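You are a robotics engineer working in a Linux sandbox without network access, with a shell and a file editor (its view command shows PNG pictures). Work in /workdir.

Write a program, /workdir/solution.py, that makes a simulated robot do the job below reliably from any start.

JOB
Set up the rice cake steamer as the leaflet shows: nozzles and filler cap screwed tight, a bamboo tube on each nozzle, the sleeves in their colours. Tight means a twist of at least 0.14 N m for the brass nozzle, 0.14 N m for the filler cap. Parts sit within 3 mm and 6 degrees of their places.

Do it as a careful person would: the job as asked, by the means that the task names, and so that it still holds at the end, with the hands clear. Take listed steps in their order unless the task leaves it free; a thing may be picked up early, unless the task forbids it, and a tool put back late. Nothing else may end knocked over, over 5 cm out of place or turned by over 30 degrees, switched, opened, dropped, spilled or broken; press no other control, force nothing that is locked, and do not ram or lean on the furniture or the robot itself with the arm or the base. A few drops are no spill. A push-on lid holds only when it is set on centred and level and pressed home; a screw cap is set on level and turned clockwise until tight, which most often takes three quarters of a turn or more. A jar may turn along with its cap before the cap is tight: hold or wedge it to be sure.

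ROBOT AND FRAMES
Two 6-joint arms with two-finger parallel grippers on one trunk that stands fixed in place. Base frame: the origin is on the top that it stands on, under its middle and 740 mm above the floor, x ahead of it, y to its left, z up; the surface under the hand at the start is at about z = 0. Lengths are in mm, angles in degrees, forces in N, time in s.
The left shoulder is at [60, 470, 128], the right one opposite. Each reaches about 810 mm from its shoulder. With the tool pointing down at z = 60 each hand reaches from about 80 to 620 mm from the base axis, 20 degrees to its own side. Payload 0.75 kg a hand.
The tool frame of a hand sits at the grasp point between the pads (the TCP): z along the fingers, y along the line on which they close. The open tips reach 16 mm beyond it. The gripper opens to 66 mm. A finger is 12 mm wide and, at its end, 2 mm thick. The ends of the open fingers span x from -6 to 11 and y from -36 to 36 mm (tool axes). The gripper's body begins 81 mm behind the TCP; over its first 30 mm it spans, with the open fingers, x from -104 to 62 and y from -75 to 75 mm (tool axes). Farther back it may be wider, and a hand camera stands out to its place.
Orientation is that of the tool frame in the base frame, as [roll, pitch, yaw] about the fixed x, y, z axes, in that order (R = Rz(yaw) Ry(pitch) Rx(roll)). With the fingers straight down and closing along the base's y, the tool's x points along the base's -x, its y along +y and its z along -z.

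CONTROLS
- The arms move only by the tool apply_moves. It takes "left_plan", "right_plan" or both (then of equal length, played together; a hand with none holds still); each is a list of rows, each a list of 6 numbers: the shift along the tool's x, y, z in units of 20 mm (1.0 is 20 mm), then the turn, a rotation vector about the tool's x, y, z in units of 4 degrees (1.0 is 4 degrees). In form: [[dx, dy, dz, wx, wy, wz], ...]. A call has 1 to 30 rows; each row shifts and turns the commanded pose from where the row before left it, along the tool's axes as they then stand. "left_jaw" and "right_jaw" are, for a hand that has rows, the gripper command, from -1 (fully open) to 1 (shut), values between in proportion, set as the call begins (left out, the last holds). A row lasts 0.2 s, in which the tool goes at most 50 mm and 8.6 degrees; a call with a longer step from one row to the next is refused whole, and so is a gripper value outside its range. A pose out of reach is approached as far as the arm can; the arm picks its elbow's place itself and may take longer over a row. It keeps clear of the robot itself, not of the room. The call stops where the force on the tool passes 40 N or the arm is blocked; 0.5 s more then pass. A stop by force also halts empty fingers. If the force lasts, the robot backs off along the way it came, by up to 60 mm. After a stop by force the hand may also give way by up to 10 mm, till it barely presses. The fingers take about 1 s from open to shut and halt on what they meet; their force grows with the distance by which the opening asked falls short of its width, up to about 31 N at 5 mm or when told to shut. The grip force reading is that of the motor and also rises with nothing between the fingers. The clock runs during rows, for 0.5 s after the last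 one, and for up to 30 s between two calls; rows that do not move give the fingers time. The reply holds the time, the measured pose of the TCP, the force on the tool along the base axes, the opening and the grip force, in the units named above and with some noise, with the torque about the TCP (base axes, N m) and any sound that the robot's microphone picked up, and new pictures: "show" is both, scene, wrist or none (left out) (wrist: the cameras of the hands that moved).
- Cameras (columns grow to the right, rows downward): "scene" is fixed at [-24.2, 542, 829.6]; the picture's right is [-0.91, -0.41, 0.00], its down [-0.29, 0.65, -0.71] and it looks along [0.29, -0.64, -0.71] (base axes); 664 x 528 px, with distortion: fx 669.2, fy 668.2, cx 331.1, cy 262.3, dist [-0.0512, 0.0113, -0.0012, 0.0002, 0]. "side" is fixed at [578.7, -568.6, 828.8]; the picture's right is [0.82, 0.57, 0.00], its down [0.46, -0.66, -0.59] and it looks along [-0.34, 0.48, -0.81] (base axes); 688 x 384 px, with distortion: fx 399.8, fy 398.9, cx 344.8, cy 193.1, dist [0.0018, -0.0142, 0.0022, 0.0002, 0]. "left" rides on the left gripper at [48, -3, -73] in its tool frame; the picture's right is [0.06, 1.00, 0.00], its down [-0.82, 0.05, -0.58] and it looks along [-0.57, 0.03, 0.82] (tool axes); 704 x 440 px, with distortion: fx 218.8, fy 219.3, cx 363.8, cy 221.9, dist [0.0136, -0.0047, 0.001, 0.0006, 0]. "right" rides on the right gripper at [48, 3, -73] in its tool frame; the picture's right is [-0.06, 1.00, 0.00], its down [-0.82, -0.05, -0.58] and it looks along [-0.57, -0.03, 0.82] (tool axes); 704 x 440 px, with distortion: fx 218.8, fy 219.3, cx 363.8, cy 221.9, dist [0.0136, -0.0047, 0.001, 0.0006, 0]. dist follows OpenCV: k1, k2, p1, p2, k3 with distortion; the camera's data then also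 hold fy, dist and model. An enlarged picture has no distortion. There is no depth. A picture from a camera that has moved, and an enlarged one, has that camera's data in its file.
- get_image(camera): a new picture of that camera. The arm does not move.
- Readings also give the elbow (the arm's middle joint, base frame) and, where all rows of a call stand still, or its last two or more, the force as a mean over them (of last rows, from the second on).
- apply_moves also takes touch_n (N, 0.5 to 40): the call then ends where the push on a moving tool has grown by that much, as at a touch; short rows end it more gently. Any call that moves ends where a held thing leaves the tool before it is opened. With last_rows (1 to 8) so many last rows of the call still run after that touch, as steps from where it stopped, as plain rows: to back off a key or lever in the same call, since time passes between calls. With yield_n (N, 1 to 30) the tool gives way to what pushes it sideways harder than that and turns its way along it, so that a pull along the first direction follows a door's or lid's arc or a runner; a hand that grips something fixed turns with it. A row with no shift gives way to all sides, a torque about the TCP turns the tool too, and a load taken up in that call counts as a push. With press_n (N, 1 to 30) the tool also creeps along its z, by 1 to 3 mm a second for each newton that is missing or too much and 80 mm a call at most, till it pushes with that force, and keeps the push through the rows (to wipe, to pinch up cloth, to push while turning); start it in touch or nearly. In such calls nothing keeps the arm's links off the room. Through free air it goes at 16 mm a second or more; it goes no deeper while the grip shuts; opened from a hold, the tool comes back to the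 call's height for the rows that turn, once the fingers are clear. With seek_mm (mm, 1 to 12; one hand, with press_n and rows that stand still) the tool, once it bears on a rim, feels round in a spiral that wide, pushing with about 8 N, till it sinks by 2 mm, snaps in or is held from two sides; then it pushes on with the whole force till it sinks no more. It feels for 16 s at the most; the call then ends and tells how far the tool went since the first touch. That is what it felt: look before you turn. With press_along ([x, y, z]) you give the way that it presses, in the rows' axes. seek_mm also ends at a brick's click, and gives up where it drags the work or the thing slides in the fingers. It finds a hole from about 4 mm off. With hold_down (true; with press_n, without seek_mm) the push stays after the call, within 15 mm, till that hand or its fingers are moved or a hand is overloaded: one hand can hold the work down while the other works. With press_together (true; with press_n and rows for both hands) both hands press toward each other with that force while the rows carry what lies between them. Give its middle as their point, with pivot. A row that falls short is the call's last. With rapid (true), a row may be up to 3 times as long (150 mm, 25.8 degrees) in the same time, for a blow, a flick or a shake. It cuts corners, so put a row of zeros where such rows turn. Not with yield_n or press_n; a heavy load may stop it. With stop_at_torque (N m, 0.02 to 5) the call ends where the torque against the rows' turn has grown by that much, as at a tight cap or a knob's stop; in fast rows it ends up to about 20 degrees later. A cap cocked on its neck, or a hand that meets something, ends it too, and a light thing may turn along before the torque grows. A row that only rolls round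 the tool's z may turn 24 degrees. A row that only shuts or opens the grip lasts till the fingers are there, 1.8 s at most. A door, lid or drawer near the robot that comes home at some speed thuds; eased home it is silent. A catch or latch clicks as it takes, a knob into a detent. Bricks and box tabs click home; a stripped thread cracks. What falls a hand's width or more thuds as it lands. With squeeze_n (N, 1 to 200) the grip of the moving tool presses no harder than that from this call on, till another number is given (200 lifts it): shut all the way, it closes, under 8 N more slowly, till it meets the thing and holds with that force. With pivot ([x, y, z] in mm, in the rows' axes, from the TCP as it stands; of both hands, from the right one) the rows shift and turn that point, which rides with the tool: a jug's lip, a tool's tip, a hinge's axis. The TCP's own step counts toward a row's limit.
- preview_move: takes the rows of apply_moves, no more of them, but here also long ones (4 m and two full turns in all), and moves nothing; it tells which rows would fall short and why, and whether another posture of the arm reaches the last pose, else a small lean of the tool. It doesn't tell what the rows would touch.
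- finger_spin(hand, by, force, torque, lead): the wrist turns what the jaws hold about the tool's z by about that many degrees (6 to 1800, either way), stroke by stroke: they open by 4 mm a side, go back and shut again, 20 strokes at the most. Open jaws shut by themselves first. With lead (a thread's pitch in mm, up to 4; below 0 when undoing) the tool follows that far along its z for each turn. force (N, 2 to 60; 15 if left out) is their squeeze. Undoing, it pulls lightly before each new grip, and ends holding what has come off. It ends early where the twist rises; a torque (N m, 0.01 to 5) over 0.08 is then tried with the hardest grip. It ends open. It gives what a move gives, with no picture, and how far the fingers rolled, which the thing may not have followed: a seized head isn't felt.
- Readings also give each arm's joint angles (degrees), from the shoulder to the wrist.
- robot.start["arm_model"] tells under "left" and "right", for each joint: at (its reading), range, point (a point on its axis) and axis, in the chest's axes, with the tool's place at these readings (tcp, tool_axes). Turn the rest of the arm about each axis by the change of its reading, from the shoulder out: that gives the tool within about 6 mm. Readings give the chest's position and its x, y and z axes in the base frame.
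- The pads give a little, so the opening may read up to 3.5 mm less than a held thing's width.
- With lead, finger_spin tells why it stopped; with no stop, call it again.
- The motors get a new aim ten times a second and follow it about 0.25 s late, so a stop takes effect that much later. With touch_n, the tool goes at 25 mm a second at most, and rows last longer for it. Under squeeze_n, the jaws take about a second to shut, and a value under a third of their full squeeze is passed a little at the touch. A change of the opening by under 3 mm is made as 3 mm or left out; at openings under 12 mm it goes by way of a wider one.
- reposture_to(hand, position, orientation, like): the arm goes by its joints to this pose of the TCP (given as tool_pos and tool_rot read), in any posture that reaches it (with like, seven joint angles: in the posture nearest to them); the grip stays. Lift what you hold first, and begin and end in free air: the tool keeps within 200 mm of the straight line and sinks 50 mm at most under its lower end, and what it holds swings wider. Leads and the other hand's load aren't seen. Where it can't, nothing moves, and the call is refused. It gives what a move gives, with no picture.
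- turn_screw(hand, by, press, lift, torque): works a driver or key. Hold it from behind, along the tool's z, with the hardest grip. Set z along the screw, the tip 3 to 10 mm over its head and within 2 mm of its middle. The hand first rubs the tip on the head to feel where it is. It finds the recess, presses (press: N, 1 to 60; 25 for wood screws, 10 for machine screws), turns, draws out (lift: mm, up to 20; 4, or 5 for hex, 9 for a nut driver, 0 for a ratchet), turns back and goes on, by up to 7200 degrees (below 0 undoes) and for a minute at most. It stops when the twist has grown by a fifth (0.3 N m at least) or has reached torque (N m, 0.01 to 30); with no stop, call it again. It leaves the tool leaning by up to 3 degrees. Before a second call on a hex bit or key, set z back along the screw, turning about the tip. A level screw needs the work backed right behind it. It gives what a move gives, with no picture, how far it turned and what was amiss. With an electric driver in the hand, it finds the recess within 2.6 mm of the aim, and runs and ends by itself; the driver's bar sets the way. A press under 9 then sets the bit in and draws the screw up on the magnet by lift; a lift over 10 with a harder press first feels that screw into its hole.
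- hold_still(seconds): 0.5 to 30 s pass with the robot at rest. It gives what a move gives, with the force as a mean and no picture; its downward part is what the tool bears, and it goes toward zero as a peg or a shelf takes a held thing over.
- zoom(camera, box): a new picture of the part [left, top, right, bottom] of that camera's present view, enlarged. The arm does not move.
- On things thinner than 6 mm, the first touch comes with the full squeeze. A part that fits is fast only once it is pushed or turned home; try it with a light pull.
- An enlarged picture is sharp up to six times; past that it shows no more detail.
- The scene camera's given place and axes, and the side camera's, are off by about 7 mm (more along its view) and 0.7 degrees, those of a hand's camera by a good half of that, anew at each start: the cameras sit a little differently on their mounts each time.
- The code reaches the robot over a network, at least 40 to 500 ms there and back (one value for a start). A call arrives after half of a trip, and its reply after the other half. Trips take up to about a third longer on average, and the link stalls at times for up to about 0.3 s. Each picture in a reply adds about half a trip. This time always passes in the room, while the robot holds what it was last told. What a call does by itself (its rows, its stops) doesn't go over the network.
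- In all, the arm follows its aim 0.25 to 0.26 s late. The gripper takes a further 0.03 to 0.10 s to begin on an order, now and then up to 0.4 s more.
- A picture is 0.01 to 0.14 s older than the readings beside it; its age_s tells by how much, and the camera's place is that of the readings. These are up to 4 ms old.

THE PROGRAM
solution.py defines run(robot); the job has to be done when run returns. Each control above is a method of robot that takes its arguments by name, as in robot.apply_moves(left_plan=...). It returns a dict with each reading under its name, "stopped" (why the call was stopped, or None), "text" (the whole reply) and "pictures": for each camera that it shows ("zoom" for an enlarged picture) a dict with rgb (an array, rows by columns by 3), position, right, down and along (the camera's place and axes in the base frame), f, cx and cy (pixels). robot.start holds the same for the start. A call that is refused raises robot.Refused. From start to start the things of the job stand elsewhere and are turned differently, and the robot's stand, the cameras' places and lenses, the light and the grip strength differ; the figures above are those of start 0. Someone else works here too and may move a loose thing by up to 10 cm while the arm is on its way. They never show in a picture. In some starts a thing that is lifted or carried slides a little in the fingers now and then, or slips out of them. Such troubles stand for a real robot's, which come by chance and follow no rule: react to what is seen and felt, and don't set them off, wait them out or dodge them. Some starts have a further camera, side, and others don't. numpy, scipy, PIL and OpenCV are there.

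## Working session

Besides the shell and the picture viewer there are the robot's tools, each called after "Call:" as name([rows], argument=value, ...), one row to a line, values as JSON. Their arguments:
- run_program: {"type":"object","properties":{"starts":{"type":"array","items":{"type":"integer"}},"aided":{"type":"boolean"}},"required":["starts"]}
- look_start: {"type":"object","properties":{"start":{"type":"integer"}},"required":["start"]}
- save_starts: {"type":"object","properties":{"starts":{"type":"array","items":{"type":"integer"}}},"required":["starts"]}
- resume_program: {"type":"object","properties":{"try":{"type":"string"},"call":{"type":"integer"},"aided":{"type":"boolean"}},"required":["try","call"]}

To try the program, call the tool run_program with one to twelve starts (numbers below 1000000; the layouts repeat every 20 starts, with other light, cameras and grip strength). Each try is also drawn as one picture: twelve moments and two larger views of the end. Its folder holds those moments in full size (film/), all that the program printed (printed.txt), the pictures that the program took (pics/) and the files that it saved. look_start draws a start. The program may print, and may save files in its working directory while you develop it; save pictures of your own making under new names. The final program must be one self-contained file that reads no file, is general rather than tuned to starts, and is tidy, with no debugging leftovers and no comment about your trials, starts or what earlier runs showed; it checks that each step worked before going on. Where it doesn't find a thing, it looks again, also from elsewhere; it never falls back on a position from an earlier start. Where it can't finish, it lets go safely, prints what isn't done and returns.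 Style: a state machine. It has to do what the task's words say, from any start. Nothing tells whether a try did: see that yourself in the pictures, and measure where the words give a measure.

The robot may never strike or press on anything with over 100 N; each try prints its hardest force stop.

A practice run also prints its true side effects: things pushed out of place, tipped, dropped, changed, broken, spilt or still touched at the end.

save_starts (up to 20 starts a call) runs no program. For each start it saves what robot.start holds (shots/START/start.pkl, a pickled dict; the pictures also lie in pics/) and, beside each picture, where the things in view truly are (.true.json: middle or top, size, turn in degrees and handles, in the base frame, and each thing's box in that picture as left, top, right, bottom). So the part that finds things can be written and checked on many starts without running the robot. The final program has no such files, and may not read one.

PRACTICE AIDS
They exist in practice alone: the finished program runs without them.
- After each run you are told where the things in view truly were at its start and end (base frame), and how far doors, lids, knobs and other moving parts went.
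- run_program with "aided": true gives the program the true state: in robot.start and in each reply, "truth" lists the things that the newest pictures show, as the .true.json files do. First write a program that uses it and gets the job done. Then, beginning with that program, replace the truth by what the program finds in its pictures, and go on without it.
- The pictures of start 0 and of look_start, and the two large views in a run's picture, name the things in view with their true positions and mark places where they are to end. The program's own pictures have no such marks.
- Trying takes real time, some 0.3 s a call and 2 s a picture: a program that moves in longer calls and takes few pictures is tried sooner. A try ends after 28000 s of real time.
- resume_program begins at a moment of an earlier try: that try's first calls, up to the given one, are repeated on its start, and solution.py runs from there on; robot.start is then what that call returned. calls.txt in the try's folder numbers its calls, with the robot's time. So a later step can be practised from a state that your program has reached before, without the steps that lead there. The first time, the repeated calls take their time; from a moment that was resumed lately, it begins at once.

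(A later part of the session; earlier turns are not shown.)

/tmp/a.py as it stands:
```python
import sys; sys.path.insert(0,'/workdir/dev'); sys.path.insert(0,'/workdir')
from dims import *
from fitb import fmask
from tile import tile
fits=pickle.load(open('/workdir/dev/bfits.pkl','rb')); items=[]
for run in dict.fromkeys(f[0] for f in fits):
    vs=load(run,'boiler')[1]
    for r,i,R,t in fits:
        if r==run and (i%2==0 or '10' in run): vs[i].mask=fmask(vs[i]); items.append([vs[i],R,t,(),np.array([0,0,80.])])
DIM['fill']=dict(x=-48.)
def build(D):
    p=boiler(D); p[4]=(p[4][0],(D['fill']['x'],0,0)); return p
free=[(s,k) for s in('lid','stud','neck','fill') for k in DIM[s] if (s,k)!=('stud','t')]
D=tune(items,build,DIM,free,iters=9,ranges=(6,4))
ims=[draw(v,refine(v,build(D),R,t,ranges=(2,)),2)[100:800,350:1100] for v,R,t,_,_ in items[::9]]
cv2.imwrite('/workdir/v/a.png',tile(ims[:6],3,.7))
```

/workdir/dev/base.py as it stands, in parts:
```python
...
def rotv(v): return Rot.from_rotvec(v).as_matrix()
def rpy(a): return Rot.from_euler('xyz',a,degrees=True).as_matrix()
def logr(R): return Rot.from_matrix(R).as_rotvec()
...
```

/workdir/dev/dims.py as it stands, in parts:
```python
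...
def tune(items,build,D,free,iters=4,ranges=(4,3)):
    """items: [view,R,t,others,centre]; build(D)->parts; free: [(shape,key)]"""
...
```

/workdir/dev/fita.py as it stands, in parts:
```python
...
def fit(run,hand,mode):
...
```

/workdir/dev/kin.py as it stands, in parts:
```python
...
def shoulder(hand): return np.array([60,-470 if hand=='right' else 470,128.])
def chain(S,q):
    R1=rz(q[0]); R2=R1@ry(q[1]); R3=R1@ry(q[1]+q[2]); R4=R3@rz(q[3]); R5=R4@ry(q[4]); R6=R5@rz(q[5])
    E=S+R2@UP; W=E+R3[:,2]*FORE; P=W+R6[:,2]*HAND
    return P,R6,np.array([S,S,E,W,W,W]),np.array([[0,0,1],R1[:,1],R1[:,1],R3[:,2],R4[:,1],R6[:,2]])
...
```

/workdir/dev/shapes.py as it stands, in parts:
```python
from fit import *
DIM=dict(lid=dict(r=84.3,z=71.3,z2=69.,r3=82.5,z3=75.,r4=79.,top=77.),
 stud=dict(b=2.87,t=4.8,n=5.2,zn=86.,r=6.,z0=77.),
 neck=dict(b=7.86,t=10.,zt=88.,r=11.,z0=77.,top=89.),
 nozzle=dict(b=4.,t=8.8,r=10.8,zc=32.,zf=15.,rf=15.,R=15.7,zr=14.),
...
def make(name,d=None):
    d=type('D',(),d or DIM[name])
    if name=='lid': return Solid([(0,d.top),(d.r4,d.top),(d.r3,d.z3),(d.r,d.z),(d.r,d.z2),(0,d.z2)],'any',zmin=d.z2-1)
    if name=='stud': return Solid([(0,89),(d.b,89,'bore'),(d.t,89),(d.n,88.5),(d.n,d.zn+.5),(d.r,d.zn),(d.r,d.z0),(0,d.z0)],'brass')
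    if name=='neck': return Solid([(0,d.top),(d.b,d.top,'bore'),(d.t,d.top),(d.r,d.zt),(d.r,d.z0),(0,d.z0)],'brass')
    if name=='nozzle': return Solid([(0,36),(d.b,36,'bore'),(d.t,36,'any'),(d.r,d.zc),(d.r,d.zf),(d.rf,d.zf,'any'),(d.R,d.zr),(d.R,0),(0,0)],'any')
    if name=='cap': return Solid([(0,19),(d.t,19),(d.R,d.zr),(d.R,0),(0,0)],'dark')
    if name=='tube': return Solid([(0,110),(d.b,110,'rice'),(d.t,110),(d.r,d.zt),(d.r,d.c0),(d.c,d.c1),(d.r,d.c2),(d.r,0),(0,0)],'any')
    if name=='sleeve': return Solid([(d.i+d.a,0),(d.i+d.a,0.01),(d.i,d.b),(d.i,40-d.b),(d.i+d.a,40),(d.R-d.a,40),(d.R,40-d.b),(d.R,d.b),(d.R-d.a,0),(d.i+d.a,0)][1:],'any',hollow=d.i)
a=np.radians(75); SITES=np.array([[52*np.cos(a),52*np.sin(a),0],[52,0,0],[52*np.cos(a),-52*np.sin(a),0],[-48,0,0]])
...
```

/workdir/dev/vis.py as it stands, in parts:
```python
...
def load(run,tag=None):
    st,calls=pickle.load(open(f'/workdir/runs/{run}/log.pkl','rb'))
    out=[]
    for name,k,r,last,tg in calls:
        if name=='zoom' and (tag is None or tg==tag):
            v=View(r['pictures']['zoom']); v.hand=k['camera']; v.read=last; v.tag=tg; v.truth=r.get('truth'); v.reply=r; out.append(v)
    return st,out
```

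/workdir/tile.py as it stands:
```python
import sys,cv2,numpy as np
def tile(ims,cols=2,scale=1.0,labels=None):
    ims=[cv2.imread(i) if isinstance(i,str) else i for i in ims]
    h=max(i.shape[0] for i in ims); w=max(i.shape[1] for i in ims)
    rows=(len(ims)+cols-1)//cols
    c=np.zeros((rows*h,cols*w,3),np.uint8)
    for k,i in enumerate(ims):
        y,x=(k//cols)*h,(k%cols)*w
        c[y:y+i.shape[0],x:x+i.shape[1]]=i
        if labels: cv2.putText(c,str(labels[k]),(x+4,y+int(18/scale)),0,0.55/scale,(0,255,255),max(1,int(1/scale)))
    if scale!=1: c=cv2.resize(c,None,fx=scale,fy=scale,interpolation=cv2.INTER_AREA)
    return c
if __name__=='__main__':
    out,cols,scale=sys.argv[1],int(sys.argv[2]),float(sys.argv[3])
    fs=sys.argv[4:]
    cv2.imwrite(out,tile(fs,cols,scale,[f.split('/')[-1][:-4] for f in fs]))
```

View /workdir/v/a.png

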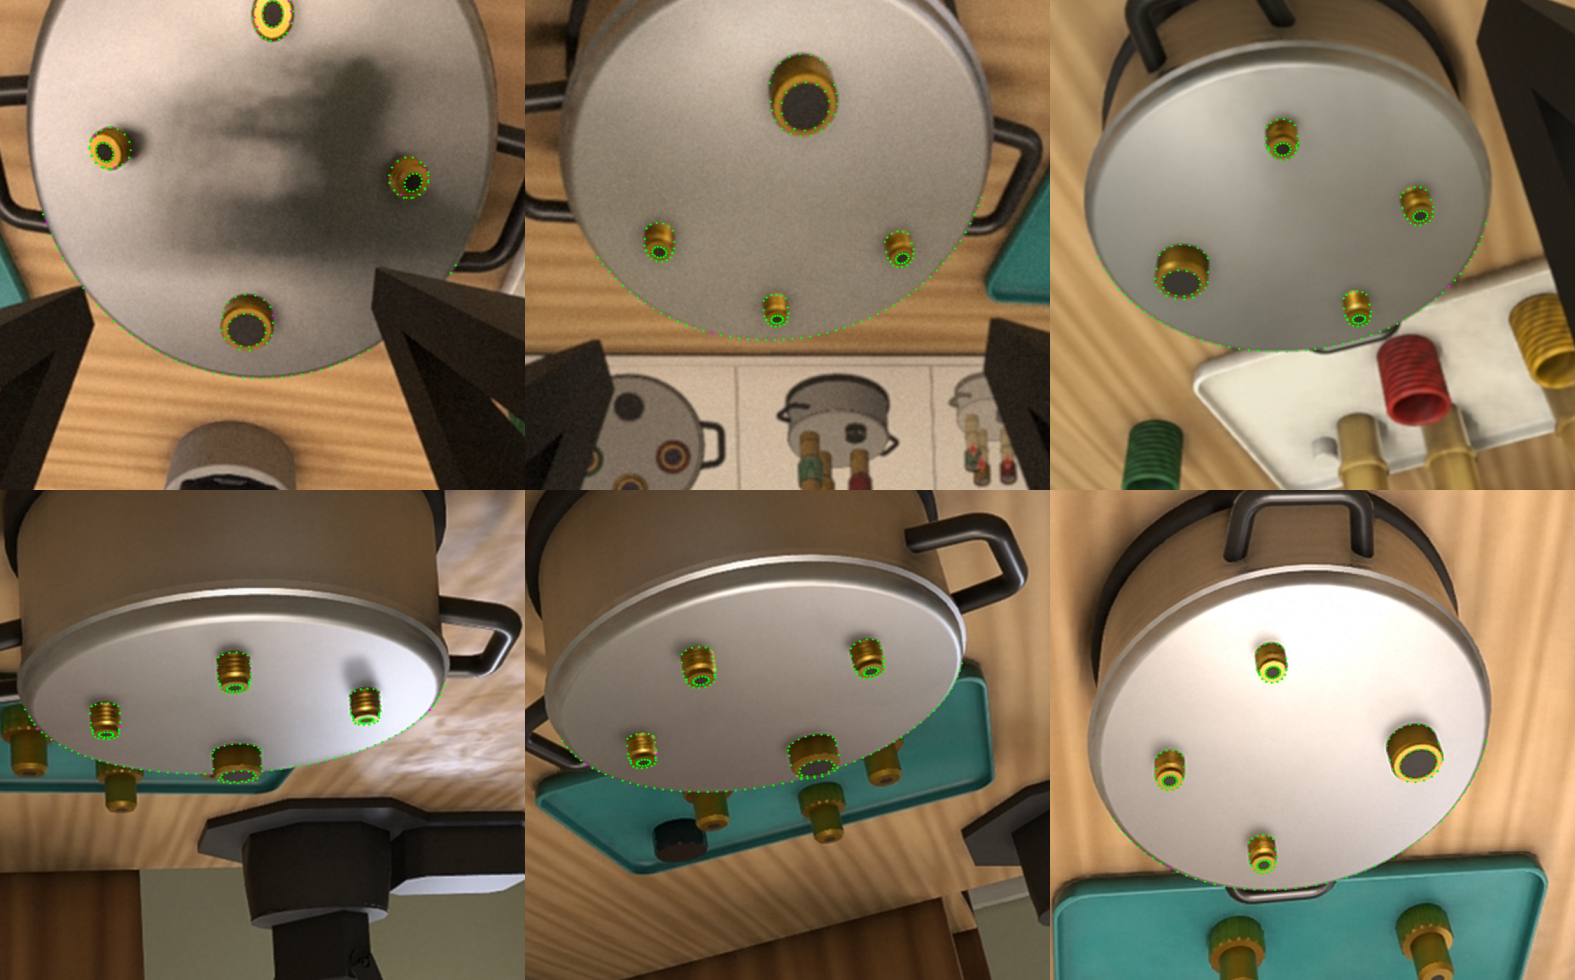

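```bash
cd /workdir; python3 - <<'E'
s=open('dev/shapes.py').read()
s=s.replace("lid=dict(r=84.3,z=71.3,z2=69.,r3=82.5,z3=75.,r4=79.,top=77.)","lid=dict(r=84.8,z=70.3,r3=81.8,z3=76.,r4=79.5,top=77.7),foot=dict(r=87.5,z=2.)")
s=s.replace("(d.r,d.z),(d.r,d.z2),(0,d.z2)],'any',zmin=d.z2-1)","(d.r,d.z),(0,d.z-.1)],'any')")
s=s.replace("stud=dict(b=2.87,t=4.8,n=5.2,zn=86.,r=6.,z0=77.)","stud=dict(b=2.74,t=4.7,n=5.,zn=86.,r=5.7,z0=78.6)")
s=s.replace("neck=dict(b=7.86,t=10.,zt=88.,r=11.,z0=77.,top=89.)","neck=dict(b=7.8,t=9.8,zt=87.4,r=10.7,z0=77.9,top=89.)")
open('dev/shapes.py','w').write(s)
E
sed -i 's/for s in(.lid.,.stud.,.neck.,.fill.)/for s in("lid","neck","fill")/; s/iters=9/iters=6/' /tmp/a.py; python3 /tmp/a.py; python3 dev/fitb.py; python3 dev/fita.py
```

```text
score 0.831
score 0.852
score 0.859
score 0.874
score 0.877
score 0.873
lid {'r': 84.75, 'z': 69.65, 'r3': 81.57, 'z3': 76.29, 'r4': 80.44, 'top': 77.22}
neck {'b': 7.79, 't': 9.81, 'zt': 87.38, 'r': 10.7, 'z0': 77.86, 'top': 89.01}
fill {'x': -48.01}
004_start10 24 24 17.467039108276367 [0.93 0.94 0.94 0.95 0.91 0.9  0.94 0.94 0.94 0.95 0.96 0.93 0.95 0.96
 0.94 0.89 0.96 0.96 0.96 0.96 0.95 0.6  0.92 0.96]
005_start3 52 52 38.08145332336426 [0.89 0.91 0.91 0.89 0.82 0.91 0.89 0.91 0.88 0.92 0.89 0.93 0.89 0.91
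 0.91 0.91 0.93 0.91 0.9  0.92 0.91 0.91 0.9  0.92 0.91 0.92 0.95 0.8
 0.94 0.91 0.92 0.95 0.92 0.95 0.94 0.89 0.95 0.85 0.9  0.94 0.95 0.88
 0.96 0.87 0.93 0.94 0.95 0.67 0.93 0.92 0.96 0.92]
005_start9 52 45 35.735647439956665 [0.86 0.94 0.93 0.96 0.94 0.93 0.91 0.95 0.97 0.95 0.92 0.94 0.95 0.96
 0.95 0.95 0.91 0.94 0.94 0.95 0.95 0.94 0.96 0.95 0.94 0.96 0.97 0.96
 0.94 0.72 0.94 0.54 0.96 0.53 0.97 0.97 0.42 0.98 0.5  0.93 0.98 0.98
 0.41 0.93 0.98 0.97 0.97 0.96 0.49 0.97 0.54 0.73]
005_start17 52 52 37.22987914085388 [0.96 0.95 0.97 0.94 0.96 0.96 0.96 0.9  0.96 0.94 0.95 0.95 0.96 0.96
 0.96 0.94 0.94 0.95 0.92 0.96 0.96 0.96 0.95 0.97 0.94 0.91 0.92 0.91
 0.9  0.95 0.96 0.91 0.98 0.95 0.95 0.97 0.96 0.9  0.97 0.93 0.94 0.91
 0.96 0.97 0.95 0.9  0.96 0.93 0.97 0.96 0.96 0.97]
005_start6 52 52 35.52684783935547 [0.92 0.94 0.74 0.96 0.94 0.94 0.93 0.9  0.94 0.9  0.95 0.92 0.93 0.91
 0.94 0.94 0.93 0.96 0.93 0.94 0.91 0.92 0.68 0.96 0.95 0.94 0.94 0.94
 0.87 0.93 0.94 0.94 0.96 0.93 0.94 0.9  0.95 0.95 0.91 0.94 0.92 0.94
 0.88 0.88 0.94 0.95 0.94 0.88 0.9  0.9  0.92 0.88]
start3 l 26 off [-0.06 -0.27  0.34  0.5  -0.34 -0.16] cam [-0.5   1.8   1.49  0.17 -0.17 -0.1 ] sc 0.50 rms [0.63 0.57 0.66 0.12 0.1  0.07]
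start3 r 26 off [ 0.28  0.62 -0.45 -1.96  1.7  -0.46] cam [ 2.79  0.18 -1.13  0.32  0.34  0.29] sc 0.54 rms [0.68 0.52 0.93 0.19 0.14 0.16]
start9 l 19 off [-0.64 -0.84  0.81 -0.85 -4.93 -1.71] cam [ -9.64 -13.47  10.22   0.65   0.22   0.37] sc -0.47 rms [1.21 1.39 1.44 0.21 0.17 0.18]
start9 r 26 off [ 0.17 -0.18  0.37 -0.19 -0.62 -1.83] cam [-2.06  0.64  4.04 -0.29  0.46  0.35] sc 0.13 rms [0.35 0.45 0.22 0.14 0.12 0.1 ]
start17 l 26 off [-0.03  0.52 -0.63  1.56  2.04 -2.99] cam [-1.41  2.7   1.69  0.4  -0.26 -0.34] sc 0.91 rms [0.51 0.4  0.64 0.07 0.06 0.06]
start17 r 26 off [ 0.71  0.32 -0.2  -2.38  0.3  -1.86] cam [ 1.88  1.49 -2.94  0.39 -0.38 -0.3 ] sc 0.65 rms [0.25 0.24 0.42 0.06 0.05 0.04]
start6 l 26 off [-0.5   0.38 -0.26  0.58 -0.53 -0.01] cam [-3.4  -1.37  4.24  0.02 -0.09 -0.08] sc 0.29 rms [0.24 0.18 0.28 0.08 0.08 0.04]
start6 r 26 off [-0.42 -0.2   0.6   0.92 -0.56 -3.2 ] cam [-1.21  3.79  5.35 -0.18  0.19 -0.03] sc 0.26 rms [0.39 1.35 0.92 0.1  0.1  0.13]
start3 l 26 off [-0.05 -0.19  0.16  0.45 -0.19 -0.17] cam [-0.9   1.82  2.36  0.08 -0.14 -0.07] sc 0.33 rms [0.62 0.5  0.66 0.1  0.08 0.08]
        sag [ 0.   -0.01  0.03  0.44  0.02  0.32] bl [0. 0. 0. 0. 0. 0.]
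start3 r 26 off [ 0.3   0.84 -3.63 -2.02  1.86 -0.4 ] cam [ 3.    0.33 -0.92  0.31  0.37  0.27] sc 0.52 rms [0.59 0.47 0.45 0.19 0.13 0.15]
        sag [-0.   -0.02  0.8  -0.23 -0.75  0.71] bl [0. 0. 0. 0. 0. 0.]
start9 l 19 off [-0.6  -1.13  6.83 -1.19 -4.69 -1.63] cam [-10.07 -12.66  10.65   0.5    0.52   0.5 ] sc -0.48 rms [1.04 1.22 0.86 0.24 0.15 0.15]
        sag [-0.    0.07 -1.59  1.48  1.11  1.42] bl [0. 0. 0. 0. 0. 0.]
start9 r 26 off [ 0.17 -0.04  0.76 -0.2  -0.6  -1.85] cam [-1.97  0.83  4.18 -0.33  0.44  0.34] sc 0.10 rms [0.35 0.44 0.21 0.13 0.12 0.1 ]
        sag [ 0.   -0.02 -0.12  0.02  0.1   0.08] bl [0. 0. 0. 0. 0. 0.]
start17 l 26 off [-0.05  0.8  -1.77  1.61  2.16 -3.12] cam [-1.14  2.43  2.67  0.3  -0.34 -0.28] sc 0.81 rms [0.26 0.3  0.26 0.1  0.1  0.04]
        sag [-0.   -0.04  0.23  0.1   0.15  1.17] bl [0. 0. 0. 0. 0. 0.]
start17 r 26 off [ 0.7   0.38 -1.32 -2.4   0.31 -1.86] cam [ 1.67  1.59 -2.61  0.38 -0.35 -0.29] sc 0.53 rms [0.17 0.26 0.27 0.07 0.06 0.04]
        sag [ 0.   -0.01  0.29 -0.02 -0.1   0.4 ] bl [0. 0. 0. 0. 0. 0.]
start6 l 26 off [-0.51  0.24 -1.14  0.59 -0.54 -0.03] cam [-3.65 -1.22  4.34  0.06 -0.12 -0.08] sc 0.27 rms [0.23 0.18 0.26 0.07 0.07 0.04]
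        sag [-0.    0.02  0.25  0.02 -0.15  0.63] bl [0. 0. 0. 0. 0. 0.]
start6 r 26 off [-0.44 -0.38  0.42  0.94 -0.61 -3.24] cam [-1.39  3.78  5.03 -0.12  0.18 -0.01] sc 0.31 rms [0.4  1.29 0.84 0.11 0.11 0.14]
        sag [ 0.    0.03  0.08 -0.07 -0.07  0.34] bl [0. 0. 0. 0. 0. 0.]
start3 l 26 off [-0.05 -0.18  0.    0.45 -0.19 -0.16] cam [-0.86  1.8   2.33  0.09 -0.14 -0.07] sc 0.35 rms [0.62 0.5  0.66 0.1  0.08 0.08]
        sag [-0.   -0.01  0.06  0.48 -0.08  0.02] bl [-0.   -0.02  0.   -0.02  0.01  0.06]
start3 r 26 off [ 0.29  0.85 -3.26 -2.    1.89 -0.43] cam [ 3.07  0.31 -0.98  0.29  0.36  0.27] sc 0.57 rms [0.56 0.47 0.44 0.2  0.12 0.15]
        sag [ 0.   -0.02  0.77 -0.44 -0.69  0.01] bl [-0.   -0.01 -0.28  0.08 -0.01  0.11]
start9 l 19 off [-0.6  -1.05  5.78 -1.21 -4.66 -1.64] cam [ -9.87 -12.71  10.66   0.57   0.52   0.47] sc -0.41 rms [0.99 1.25 0.87 0.24 0.13 0.14]
        sag [-0.    0.07 -1.44  1.22  0.68  0.  ] bl [-0.   -0.09  0.46  0.03  0.01  0.34]
start9 r 26 off [ 0.16  0.02  0.64 -0.16 -0.59 -1.86] cam [-2.08  0.79  4.3  -0.34  0.45  0.35] sc 0.09 rms [0.33 0.44 0.2  0.14 0.11 0.1 ]
        sag [ 0.   -0.02 -0.1   0.02  0.06 -0.02] bl [ 0.   -0.07  0.06  0.05  0.02  0.  ]
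start17 l 26 off [-0.05  0.79 -1.76  1.6   2.18 -3.12] cam [-1.13  2.44  2.71  0.32 -0.33 -0.28] sc 0.81 rms [0.26 0.29 0.27 0.09 0.1  0.04]
        sag [-0.   -0.04  0.27  0.06  0.08 -0.02] bl [-0.   -0.01 -0.16  0.01 -0.01  0.13]
start17 r 26 off [ 0.7   0.36 -1.25 -2.39  0.32 -1.85] cam [ 1.72  1.6  -2.56  0.38 -0.36 -0.3 ] sc 0.54 rms [0.17 0.25 0.27 0.07 0.06 0.04]
        sag [ 0.   -0.01  0.29 -0.01 -0.19 -0.  ] bl [-0.    0.03 -0.11  0.01  0.02  0.08]
start6 l 26 off [-0.5   0.22 -1.02  0.58 -0.53 -0.03] cam [-3.6  -1.25  4.38  0.07 -0.12 -0.07] sc 0.27 rms [0.21 0.18 0.27 0.07 0.06 0.04]
        sag [ 0.    0.02  0.24 -0.02 -0.12  0.  ] bl [-0.    0.02 -0.09  0.01 -0.01  0.08]
start6 r 26 off [-0.43 -0.35  0.27  0.94 -0.6  -3.23] cam [-1.35  3.76  5.13 -0.1   0.18 -0.  ] sc 0.29 rms [0.38 1.31 0.85 0.1  0.11 0.13]
        sag [ 0.    0.03  0.1  -0.03 -0.04 -0.02] bl [-0.   -0.03  0.02 -0.03 -0.02  0.09]
```

```bash
cd /workdir
cat > /tmp/a.py <<'E'
import sys; sys.path.insert(0,'/workdir/dev'); sys.path.insert(0,'/workdir')
from shapes import *
from tile import tile
ims=[];lab=[]
for run in ['005_start3','005_start9','005_start17','005_start6']:
    for v in load(run,'fingers')[1]:
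        ims.append((255*(v.img[:,:,::-1]/255)**.6).astype(np.uint8)); lab.append(run+v.hand); print(v.f,v.cx,v.cy)
cv2.imwrite('v/a.png',tile(ims,4,.55,lab))
E
python3 /tmp/a.py
```

```text
643.9 363.3 270.2
643.9 363.3 270.2
643.9 363.3 270.2
643.9 363.3 270.2
643.9 363.3 270.2
643.9 363.3 270.2
643.9 363.3 270.2
643.9 363.3 270.2
```

View /workdir/v/a.png

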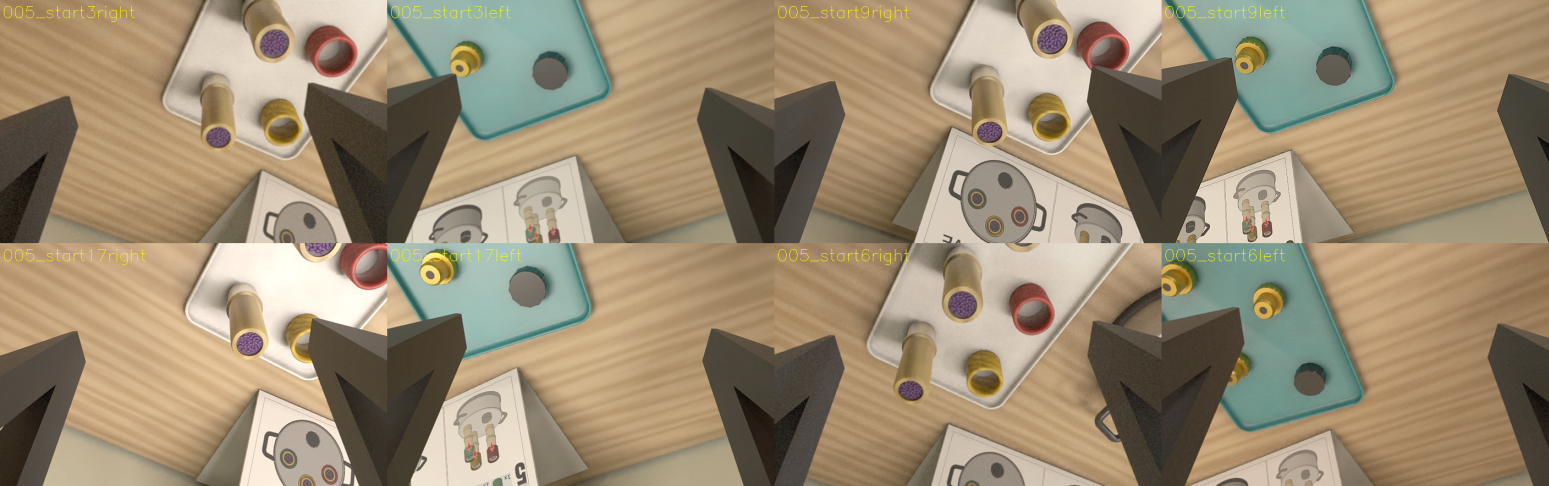

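```bash
cd /workdir; cat > /tmp/a.py <<'E'
import sys; sys.path.insert(0,'/workdir/dev')
from vis import *
from kin import *
data=pickle.load(open('/workdir/dev/armdata.pkl','rb'))
np.set_printoptions(precision=1,suppress=True,linewidth=200)
for run in data:
  for hand in('left','right'):
    B,yaw,rows=data[run]; rows=[r for r in rows if r['hand']==hand]; S=shoulder(hand); RB=rpy([0,0,yaw])
    d=np.array([np.r_[r['R'].T@(r['p']-chain(S,r['q'])[0]),np.degrees(logr(chain(S,r['q'])[1].T@r['R'])),r['R'].T@(r['c']-r['p'])] for r in rows])
    print(run,hand,d.mean(0),d.std(0))
B,yaw,rows=data['005_start9']; RB=rpy([0,0,yaw])
for r in rows:
    if r['hand']!='left': continue
    Rc=RB@r['Rbc'].T; c=B-Rc@r['tbc']; D=Rc@r['Rc'].T
    print(np.degrees(r['q']),np.degrees(logr(D)),c+D@(r['p']-r['c'])-r['p'])
E
python3 /tmp/a.py
```

```text
004_start10 left [ -0.1   0.    0.   -0.   -0.1  -0.   47.5  -2.8 -74.1] [0.2 0.2 0.2 0.  0.  0.  0.3 0.3 0.4]
004_start10 right [ -0.1  -0.2   0.    0.   -0.1   0.1  47.7   3.1 -73.9] [0.2 0.2 0.3 0.1 0.1 0.  0.4 0.2 0.3]
005_start3 left [ -0.1  -0.    0.    0.   -0.   -0.   47.2  -3.  -74.1] [0.2 0.2 0.2 0.1 0.  0.  0.5 0.5 0.5]
005_start3 right [ -0.1  -0.    0.   -0.   -0.    0.   47.3   2.5 -73.9] [0.2 0.2 0.2 0.1 0.1 0.  0.4 0.4 0.5]
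005_start9 left [ -0.1  -0.    0.   -0.   -0.   -0.1  47.2  -2.9 -74.3] [0.2 0.2 0.3 0.1 0.  0.  0.4 0.5 0.4]
005_start9 right [ -0.1  -0.    0.    0.   -0.    0.1  47.2   2.4 -74. ] [0.3 0.2 0.2 0.  0.  0.  0.4 0.5 0.6]
005_start17 left [ -0.1   0.1  -0.   -0.   -0.1  -0.   47.5  -2.5 -74.1] [0.2 0.2 0.2 0.1 0.1 0.1 0.3 0.6 0.5]
005_start17 right [ -0.1  -0.    0.   -0.   -0.1   0.1  47.4   3.2 -73.8] [0.2 0.2 0.2 0.1 0.  0.  0.5 0.6 0.4]
005_start6 left [ -0.1  -0.   -0.    0.   -0.1  -0.   47.5  -2.9 -74.1] [0.2 0.2 0.2 0.  0.  0.  0.6 0.4 0.3]
005_start6 right [ -0.1   0.    0.   -0.   -0.    0.   48.    2.8 -74. ] [0.2 0.2 0.2 0.  0.  0.1 0.5 0.5 0.3]
[-50.9 -23.3 107.8  -9.2  81.5  49.3] [-3.8 -2.3  1.8] [-11.2 -22.2  -2.3]
[-73.7 -24.2 113.2   8.   83.5  13.1] [-4.4 -0.6  0.5] [-15.2 -24.2  -6.7]
[-30.3 -37.4 117.2 -17.1  85.9  52.3] [-2.8 -3.3  2.4] [ -5.3 -19.1  -0.7]
[-49.2  -7.9 103.1 -23.1  75.3  52.6] [-3.8 -2.5  3. ] [ -9.4 -17.   -3. ]
[-37.3 -35.2 124.2 -17.7  74.6  59.8] [-3.2 -3.   2.6] [ -7.1 -19.3  -0.5]
[-23.8  -6.9  88.9 -15.2 106.3  83.3] [-2.1 -4.   2.3] [-10.1 -16.   -8.6]
[-43.6 -14.4  99.5 -12.   94.9  48.7] [-3.3 -2.9  2. ] [-10.  -21.1  -6.7]
[-63.6  -9.1  94.9   3.3  98.8  23.7] [-4.1 -1.6  0.9] [-12.8 -21.9 -10.8]
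[-37.4   2.3  77.8  -3.1 100.6  69.6] [-3.  -3.6  1.3] [-10.  -17.1  -8.3]
[-57.4 -33.8 122.   -3.2  82.6  34.2] [-4.1 -1.8  1.4] [-12.3 -23.5  -4.8]
[-48.5  -5.5  97.8 -24.4  70.8  78. ] [-3.3 -2.5  3.2] [-11.6 -19.2   0.3]
[-33.5 -11.4  98.4 -23.2  80.3  93.6] [-2.8 -3.3  3. ] [-10.2 -16.3  -1.5]
[-19.5 -16.5 110.7 -18.8  85.9  92.6] [-1.7 -4.1  2.7] [ -7.5 -14.3  -6.4]
[-48.1   4.9  86.  -10.2  99.3  57.4] [-3.4 -2.9  2. ] [-13.4 -19.3 -10.8]
[-23.8  -5.4  91.9 -31.9  85.6 103.8] [-2.  -3.4  3.7] [ -9.3 -14.3  -2. ]
[-58.2  -4.3  92.8 -16.2  69.6  57.5] [-3.9 -1.7  2.4] [-12.5 -21.8   1.4]
[-52.6 -14.2 109.9  -1.8  77.9  51.5] [-3.9 -2.5  1.4] [-11.9 -21.   -6.7]
[-45.8 -31.4 112.2 -13.7  85.   50.6] [-3.6 -2.5  2.1] [-10.  -22.   -0.9]
[-52.5   6.4  84.  -12.7  75.3  79.7] [-4.1 -2.6  2.1] [-12.2 -15.9  -0.6]
```

```bash
cd /workdir; cat > dev/fita.py <<'E'
import sys; sys.path.insert(0,'/workdir/dev')
from vis import *
from kin import *
data=pickle.load(open('/workdir/dev/armdata.pkl','rb'))
np.set_printoptions(precision=2,suppress=True,linewidth=200)
def fit(run,hand,extra):
    B,yaw,rows=data[run]; rows=[r for r in rows if r['hand']==hand]; S=shoulder(hand)
    def f(x):
        out=[]; y=dict(zip(['base','tilt','yaw','len','scale'],np.split(x[12:],[3,5,6,9]))); y={k:v*(k in extra) for k,v in y.items()}
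        RB=rpy([*y['tilt'],yaw+y['yaw'][0]])
        for r in rows:
            q=r['q']; dq=np.radians(x[:6])
            P0,R0,_,_=chain(S,q); P1,R1,pts,_=chain(S,q+dq); D=R1@R0.T
            c=P1+D@(r['c']-P0+r['R']@x[6:9])+y['base']+y['len'][0]*(pts[2]-S)/306+y['len'][1]*(pts[3]-pts[2])/300; Rc=D@r['Rc']@rotv(np.radians(x[9:12]))
            top=np.array([0,0,89.]); t=(r['Rbc']@top+r['tbc'])*(1+y['scale'][0]/100)
            out.append(np.r_[(c+Rc@t-B-top),np.degrees(logr(Rc@r['Rbc']@RB.T))*3])
        return np.r_[np.ravel(out),x[:6]/10,x[6:9]/10,x[9:12],x[12:]/10]
    s=least_squares(f,np.zeros(22),loss='cauchy',f_scale=1); x=s.x; e=s.fun[:6*len(rows)].reshape(-1,6)/[1,1,1,3,3,3]
    print(run[4:],hand[0],'off',x[:6],'cam',x[6:12],'ex',x[12:][abs(x[12:])>1e-4],'med',np.median(abs(e),0))
for extra in (['yaw'],['yaw','base','scale'],['yaw','base','tilt','len','scale']):
    print(extra)
    for run in list(data)[1:]:
        for hand in('left','right'): fit(run,hand,extra)
E
python3 dev/fita.py; python3 -c "
import sys; sys.path.insert(0,'/workdir/dev')
from vis import *
st,vs=load('005_start9','boiler')
print([[t['centre'] for t in v.truth if t['name']=='steamer boiler'] for v in vs][::5])
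for h in ('left','right'): print(st['arm_model'][h])"
```

```text
['yaw']
start3 l off [-0.16 -0.23  0.34  0.54 -0.34  0.04] cam [-1.15  3.01  2.68  0.12 -0.2  -0.16] ex [-0.3] med [0.19 0.25 0.33 0.09 0.04 0.05]
start3 r off [ 0.17  0.59 -0.33 -1.85  1.65  0.01] cam [ 1.18  2.31 -0.07  0.36  0.19  0.17] ex [-0.71] med [0.18 0.35 0.53 0.07 0.05 0.05]
start9 l off [-1.49 -0.52  0.61 -0.59 -4.89 -0.85] cam [-5.16 -4.48  7.8   0.34  0.03  0.14] ex [-1.82] med [0.39 0.4  0.92 0.03 0.07 0.02]
start9 r off [ 0.07 -0.3   0.51 -0.15 -0.69 -1.46] cam [-2.76  2.25  4.59 -0.26  0.41  0.25] ex [-0.53] med [0.1  0.15 0.18 0.08 0.04 0.02]
start17 l off [ 0.06  0.4  -0.3   1.49  1.83 -3.15] cam [-4.28  1.51  3.49  0.43 -0.21 -0.28] ex [0.32] med [0.39 0.27 0.57 0.06 0.04 0.05]
start17 r off [ 0.68  0.33 -0.09 -2.35  0.19 -1.63] cam [ 0.41  2.04 -1.77  0.39 -0.36 -0.43] ex [-0.2] med [0.2  0.29 0.28 0.02 0.03 0.04]
start6 l off [-0.52  0.38 -0.21  0.57 -0.57 -0.03] cam [-4.03 -1.34  4.82  0.03 -0.09 -0.07] ex [0.03] med [0.1  0.2  0.18 0.07 0.04 0.03]
start6 r off [-0.33 -0.14  0.49  0.89 -0.5  -3.46] cam [-1.22  2.66  6.32 -0.21  0.22  0.05] ex [0.36] med [0.14 0.2  0.27 0.06 0.06 0.05]
['yaw', 'base', 'scale']
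start3 l off [-0.06 -0.26  0.36  0.53 -0.32  0.05] cam [-0.19  2.48  1.89  0.12 -0.19 -0.15] ex [-0.03 -0.82  0.19 -0.21  0.32] med [0.22 0.29 0.22 0.09 0.04 0.05]
start3 r off [ 0.1   0.39 -0.12 -1.84  1.72  0.18] cam [ 2.67  3.18 -0.91  0.28  0.19  0.05] ex [ 0.79  2.11 -0.13 -0.86  0.28] med [0.19 0.11 0.28 0.07 0.09 0.06]
start9 l off [-1.53  0.   -0.09 -0.73 -4.76 -0.65] cam [-7.93 -1.8   8.65  0.43  0.02  0.11] ex [-2.13  6.23 -1.37 -2.07  0.21] med [0.33 0.25 0.14 0.06 0.04 0.03]
start9 r off [ 0.07 -0.31  0.41 -0.13 -0.61 -1.44] cam [-2.63  2.23  3.96 -0.24  0.41  0.24] ex [ 0.03 -0.15 -0.76 -0.52  0.17] med [0.09 0.13 0.12 0.07 0.04 0.02]
start17 l off [ 0.06  0.28 -0.43  1.56  2.15 -3.35] cam [-1.7   0.79  1.28  0.33 -0.22 -0.16] ex [ 0.99 -3.15 -2.21  0.35  0.21] med [0.12 0.16 0.1  0.05 0.03 0.03]
start17 r off [ 0.62  0.12  0.04 -2.34  0.3  -1.66] cam [ 1.56  2.69 -3.16  0.39 -0.43 -0.39] ex [ 0.51  1.79 -0.84 -0.3   0.31] med [0.11 0.11 0.14 0.03 0.03 0.04]
start6 l off [-0.49  0.39 -0.3   0.57 -0.53 -0.03] cam [-3.67 -1.44  4.17  0.04 -0.09 -0.07] ex [-0.21  0.43 -0.23  0.04  0.32] med [0.12 0.13 0.21 0.05 0.04 0.03]
start6 r off [-0.36 -0.11  0.43  0.89 -0.49 -3.46] cam [-0.67  2.71  5.83 -0.21  0.22  0.05] ex [-0.27 -0.31  0.29  0.33  0.35] med [0.16 0.16 0.22 0.06 0.05 0.05]
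['yaw', 'base', 'tilt', 'len', 'scale']
start3 l off [-0.07 -0.56  0.22  0.53 -0.12  0.05] cam [-0.16  1.51  2.05 -0.06 -0.01 -0.02] ex [ 0.05 -0.97 -3.45 -0.32 -0.43 -0.18 -0.5  -0.01  0.06] med [0.12 0.19 0.17 0.04 0.03 0.02]
start3 r off [ 0.03  0.21 -0.02 -1.74  1.7   0.16] cam [ 2.78  2.62 -0.45  0.2   0.32  0.18] ex [ 0.53  1.12 -1.52  0.27  0.23 -0.9   0.38  0.82  0.3 ] med [0.13 0.1  0.15 0.06 0.06 0.04]
start9 l off [-1.39 -0.05 -0.05 -0.78 -4.86 -0.62] cam [-8.38 -1.68  7.89  0.34 -0.05  0.03] ex [-1.08  1.45 -2.77 -0.11 -0.18 -1.96 -2.52 -3.57 -0.82] med [0.28 0.2  0.13 0.04 0.05 0.02]
start9 r off [ 0.1  -0.3   0.31 -0.16 -0.52 -1.47] cam [-2.82  2.55  3.74 -0.2   0.31  0.16] ex [ 0.18  0.38 -0.99  0.19 -0.07 -0.48 -0.43 -0.36  0.06] med [0.07 0.11 0.09 0.06 0.04 0.02]
start17 l off [ 0.09  0.06 -0.41  1.49  2.18 -3.28] cam [-1.27  0.91  2.09  0.23 -0.22 -0.22] ex [ 0.61 -1.74 -3.88 -0.28 -0.07  0.35  0.75  0.95  0.41] med [0.08 0.1  0.09 0.02 0.02 0.02]
start17 r off [ 0.58  0.01  0.1  -2.29  0.29 -1.67] cam [ 1.86  2.4  -2.71  0.32 -0.36 -0.33] ex [ 0.18  0.69 -1.31  0.13  0.13 -0.31  0.54  0.96  0.48] med [0.09 0.1  0.06 0.03 0.01 0.02]
start6 l off [-0.45  0.28 -0.22  0.52 -0.55 -0.05] cam [-3.65 -0.92  4.11  0.01 -0.2  -0.16] ex [ 0.11 -0.4  -1.07  0.13  0.18  0.06 -0.38 -0.33  0.13] med [0.12 0.09 0.15 0.06 0.03 0.02]
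start6 r off [-0.42 -0.06  0.42  0.96 -0.49 -3.41] cam [-0.75  2.31  5.69 -0.25  0.33  0.12] ex [ 0.29  0.85  0.25  0.25 -0.03  0.26 -0.97 -0.97 -0.01] med [0.17 0.11 0.15 0.04 0.03 0.04]
[[[203.0, -16.0, 45.0]], [[203.0, -16.0, 45.0]], [[203.0, -16.0, 45.0]], [[203.0, -16.0, 45.0]], [[203.0, -16.0, 45.0]], [[203.0, -16.0, 45.0]], [[203.0, -16.0, 45.0]], [[203.0, -16.0, 45.0]], [[203.0, -16.0, 45.0]], [[203.0, -16.0, 45.0]], [[203.0, -16.0, 45.0]]]
{'at': [51.61, 15.04, 0.0, 66.7, -0.01, 99.18, 51.27], 'range': [[-175.0, 175.0], [-104.0, 70.0], [0.0, 0.0], [2.0, 178.0], [-175.0, 175.0], [-105.0, 126.0], [-175.0, 175.0]], 'point': [[60.0, 470.0, -48.0], [60.0, 470.0, 0.0], [60.0, 470.0, 0.0], [144.1, 363.9, 274.3], [267.0, 208.8, 303.0], [328.5, 131.2, 317.4], [327.4, 132.5, 212.7]], 'axis': [[0.0, 0.0, -1.0], [0.7838, 0.621, 0.0], [0.0, 0.0, 0.0], [0.7838, 0.621, 0.0], [-0.6146, 0.7756, -0.1436], [0.7838, 0.6211, 0.0001], [0.0099, -0.0127, 0.9999]], 'slides': [False, False, False, False, False, False, False], 'tcp': [326.6, 133.7, 117.7], 'tool_axes': [[-0.9999, 0.0051, 0.0092], [0.0052, 0.9999, 0.0126], [-0.0091, 0.0127, -0.9999]]}
{'at': [50.55, 8.22, 0.0, 76.19, -0.03, 96.58, 50.26], 'range': [[-175.0, 175.0], [-104.0, 70.0], [0.0, 0.0], [2.0, 178.0], [-175.0, 175.0], [-105.0, 126.0], [-175.0, 175.0]], 'point': [[60.0, -470.0, -48.0], [60.0, -470.0, 0.0], [60.0, -470.0, 0.0], [124.7, -391.4, 288.4], [251.2, -237.7, 307.9], [314.4, -160.8, 317.7], [313.3, -162.3, 212.9]], 'axis': [[0.0, 0.0, 1.0], [-0.7722, 0.6354, 0.0], [0.0, 0.0, 0.0], [-0.7722, 0.6354, 0.0], [0.6324, 0.7685, 0.0974], [-0.7721, 0.6355, -0.0005], [-0.0106, -0.0137, -0.9999]], 'slides': [False, False, False, False, False, False, False], 'tcp': [312.4, -163.6, 118.0], 'tool_axes': [[-0.9999, -0.004, 0.0099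], [-0.0042, 0.9999, -0.0137], [-0.0098, -0.0137, -0.9999]]}
```

```bash
cd /workdir; cat > dev/layouts.py <<'E'
import json,glob,numpy as np
def layout(s):
    th={}
    for f in glob.glob(f'/workdir/shots/{s}/pics/*.true.json'):
        for t in json.load(open(f))['things']: th[(t['name'],tuple(t['centre']))]=t
    return [th[k] for k in sorted(th)]
E
cat > /tmp/a.py <<'E'
import sys; sys.path.insert(0,'/workdir/dev')
from layouts import *
from shapes import *
for s in range(20):
    L=layout(s); b=[t for t in L if t['name']=='steamer boiler'][0]
    P=(SITES@rpy([0,0,b['yaw']+90]).T+b['centre'])[:,:2]
    d=lambda P,y:np.round(np.linalg.norm(np.array(P)[:,:2]-[60,y],axis=1)).astype(int)
    nz=[t['centre'] for t in L if 'brass' in t['name'] or 'cap' in t['name']]; tu=[t['centre'] for t in L if 'tube' in t['name'] or 'sleeve' in t['name']]
    print(s,'L',d(P,470),'R',d(P,-470),'| nozzles from R',d(nz,-470),'| tubes,sleeves from R',d(tu,-470))
E
python3 /tmp/a.py
```

```text
0 L [605 668 695 624] R [515 502 439 439] | nozzles from R [613 701 659 747] | tubes,sleeves from R [133 305 391 273 343 421]
1 L [538 600 627 556] R [536 513 450 464] | nozzles from R [670 748 682 764] | tubes,sleeves from R [154 294 379 245 334 410]
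2 L [426 489 514 444] R [616 585 523 548] | nozzles from R [750 831 769 852] | tubes,sleeves from R [257 344 415 205 402 464]
3 L [471 534 562 494] R [553 522 460 487] | nozzles from R [688 767 703 787] | tubes,sleeves from R [234 265 339 236 323 386]
4 L [480 445 492 545] R [476 530 519 441] | nozzles from R [709 783 712 792] | tubes,sleeves from R [159 283 351 241 346 403]
5 L [548 611 639 570] R [534 515 452 459] | nozzles from R [672 753 692 776] | tubes,sleeves from R [288 327 410 258 368 443]
6 L [527 527 589 606] R [465 508 481 410] | nozzles from R [645 726 668 753] | tubes,sleeves from R [229 275 355 220 325 394]
7 L [578 642 666 594] R [573 561 499 496] | nozzles from R [672 756 699 785] | tubes,sleeves from R [295 327 411 185 366 443]
8 L [536 542 485 457] R [618 557 565 643] | nozzles from R [742 827 776 862] | tubes,sleeves from R [316 386 464 247 434 505]
9 L [529 558 516 459] R [489 430 443 519] | nozzles from R [667 749 689 773] | tubes,sleeves from R [162 272 343 241 333 393]
10 L [464 526 557 490] R [546 513 452 480] | nozzles from R [670 759 719 806] | tubes,sleeves from R [214 272 343 259 333 393]
11 L [592 587 526 513] R [542 488 511 583] | nozzles from R [689 776 729 816] | tubes,sleeves from R [286 356 433 206 407 476]
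12 L [520 523 465 441] R [611 553 568 644] | nozzles from R [772 854 794 879] | tubes,sleeves from R [234 384 458 390 439 505]
13 L [547 556 500 468] R [596 536 542 620] | nozzles from R [767 850 796 881] | tubes,sleeves from R [250 380 455 355 433 500]
14 L [561 567 510 482] R [527 472 492 566] | nozzles from R [698 783 731 818] | tubes,sleeves from R [328 310 385 217 365 430]
15 L [548 610 639 569] R [520 498 435 447] | nozzles from R [644 727 670 755] | tubes,sleeves from R [217 282 363 256 329 401]
16 L [551 572 523 476] R [513 453 463 540] | nozzles from R [678 751 678 758] | tubes,sleeves from R [299 268 341 214 327 388]
17 L [450 512 543 476] R [549 513 453 487] | nozzles from R [691 768 701 783] | tubes,sleeves from R [149 241 308 261 306 361]
18 L [551 614 637 564] R [535 511 448 464] | nozzles from R [664 751 703 790] | tubes,sleeves from R [238 331 416 299 369 447]
19 L [549 576 532 478] R [545 482 477 556] | nozzles from R [697 780 721 806] | tubes,sleeves from R [278 312 388 207 365 432]
```

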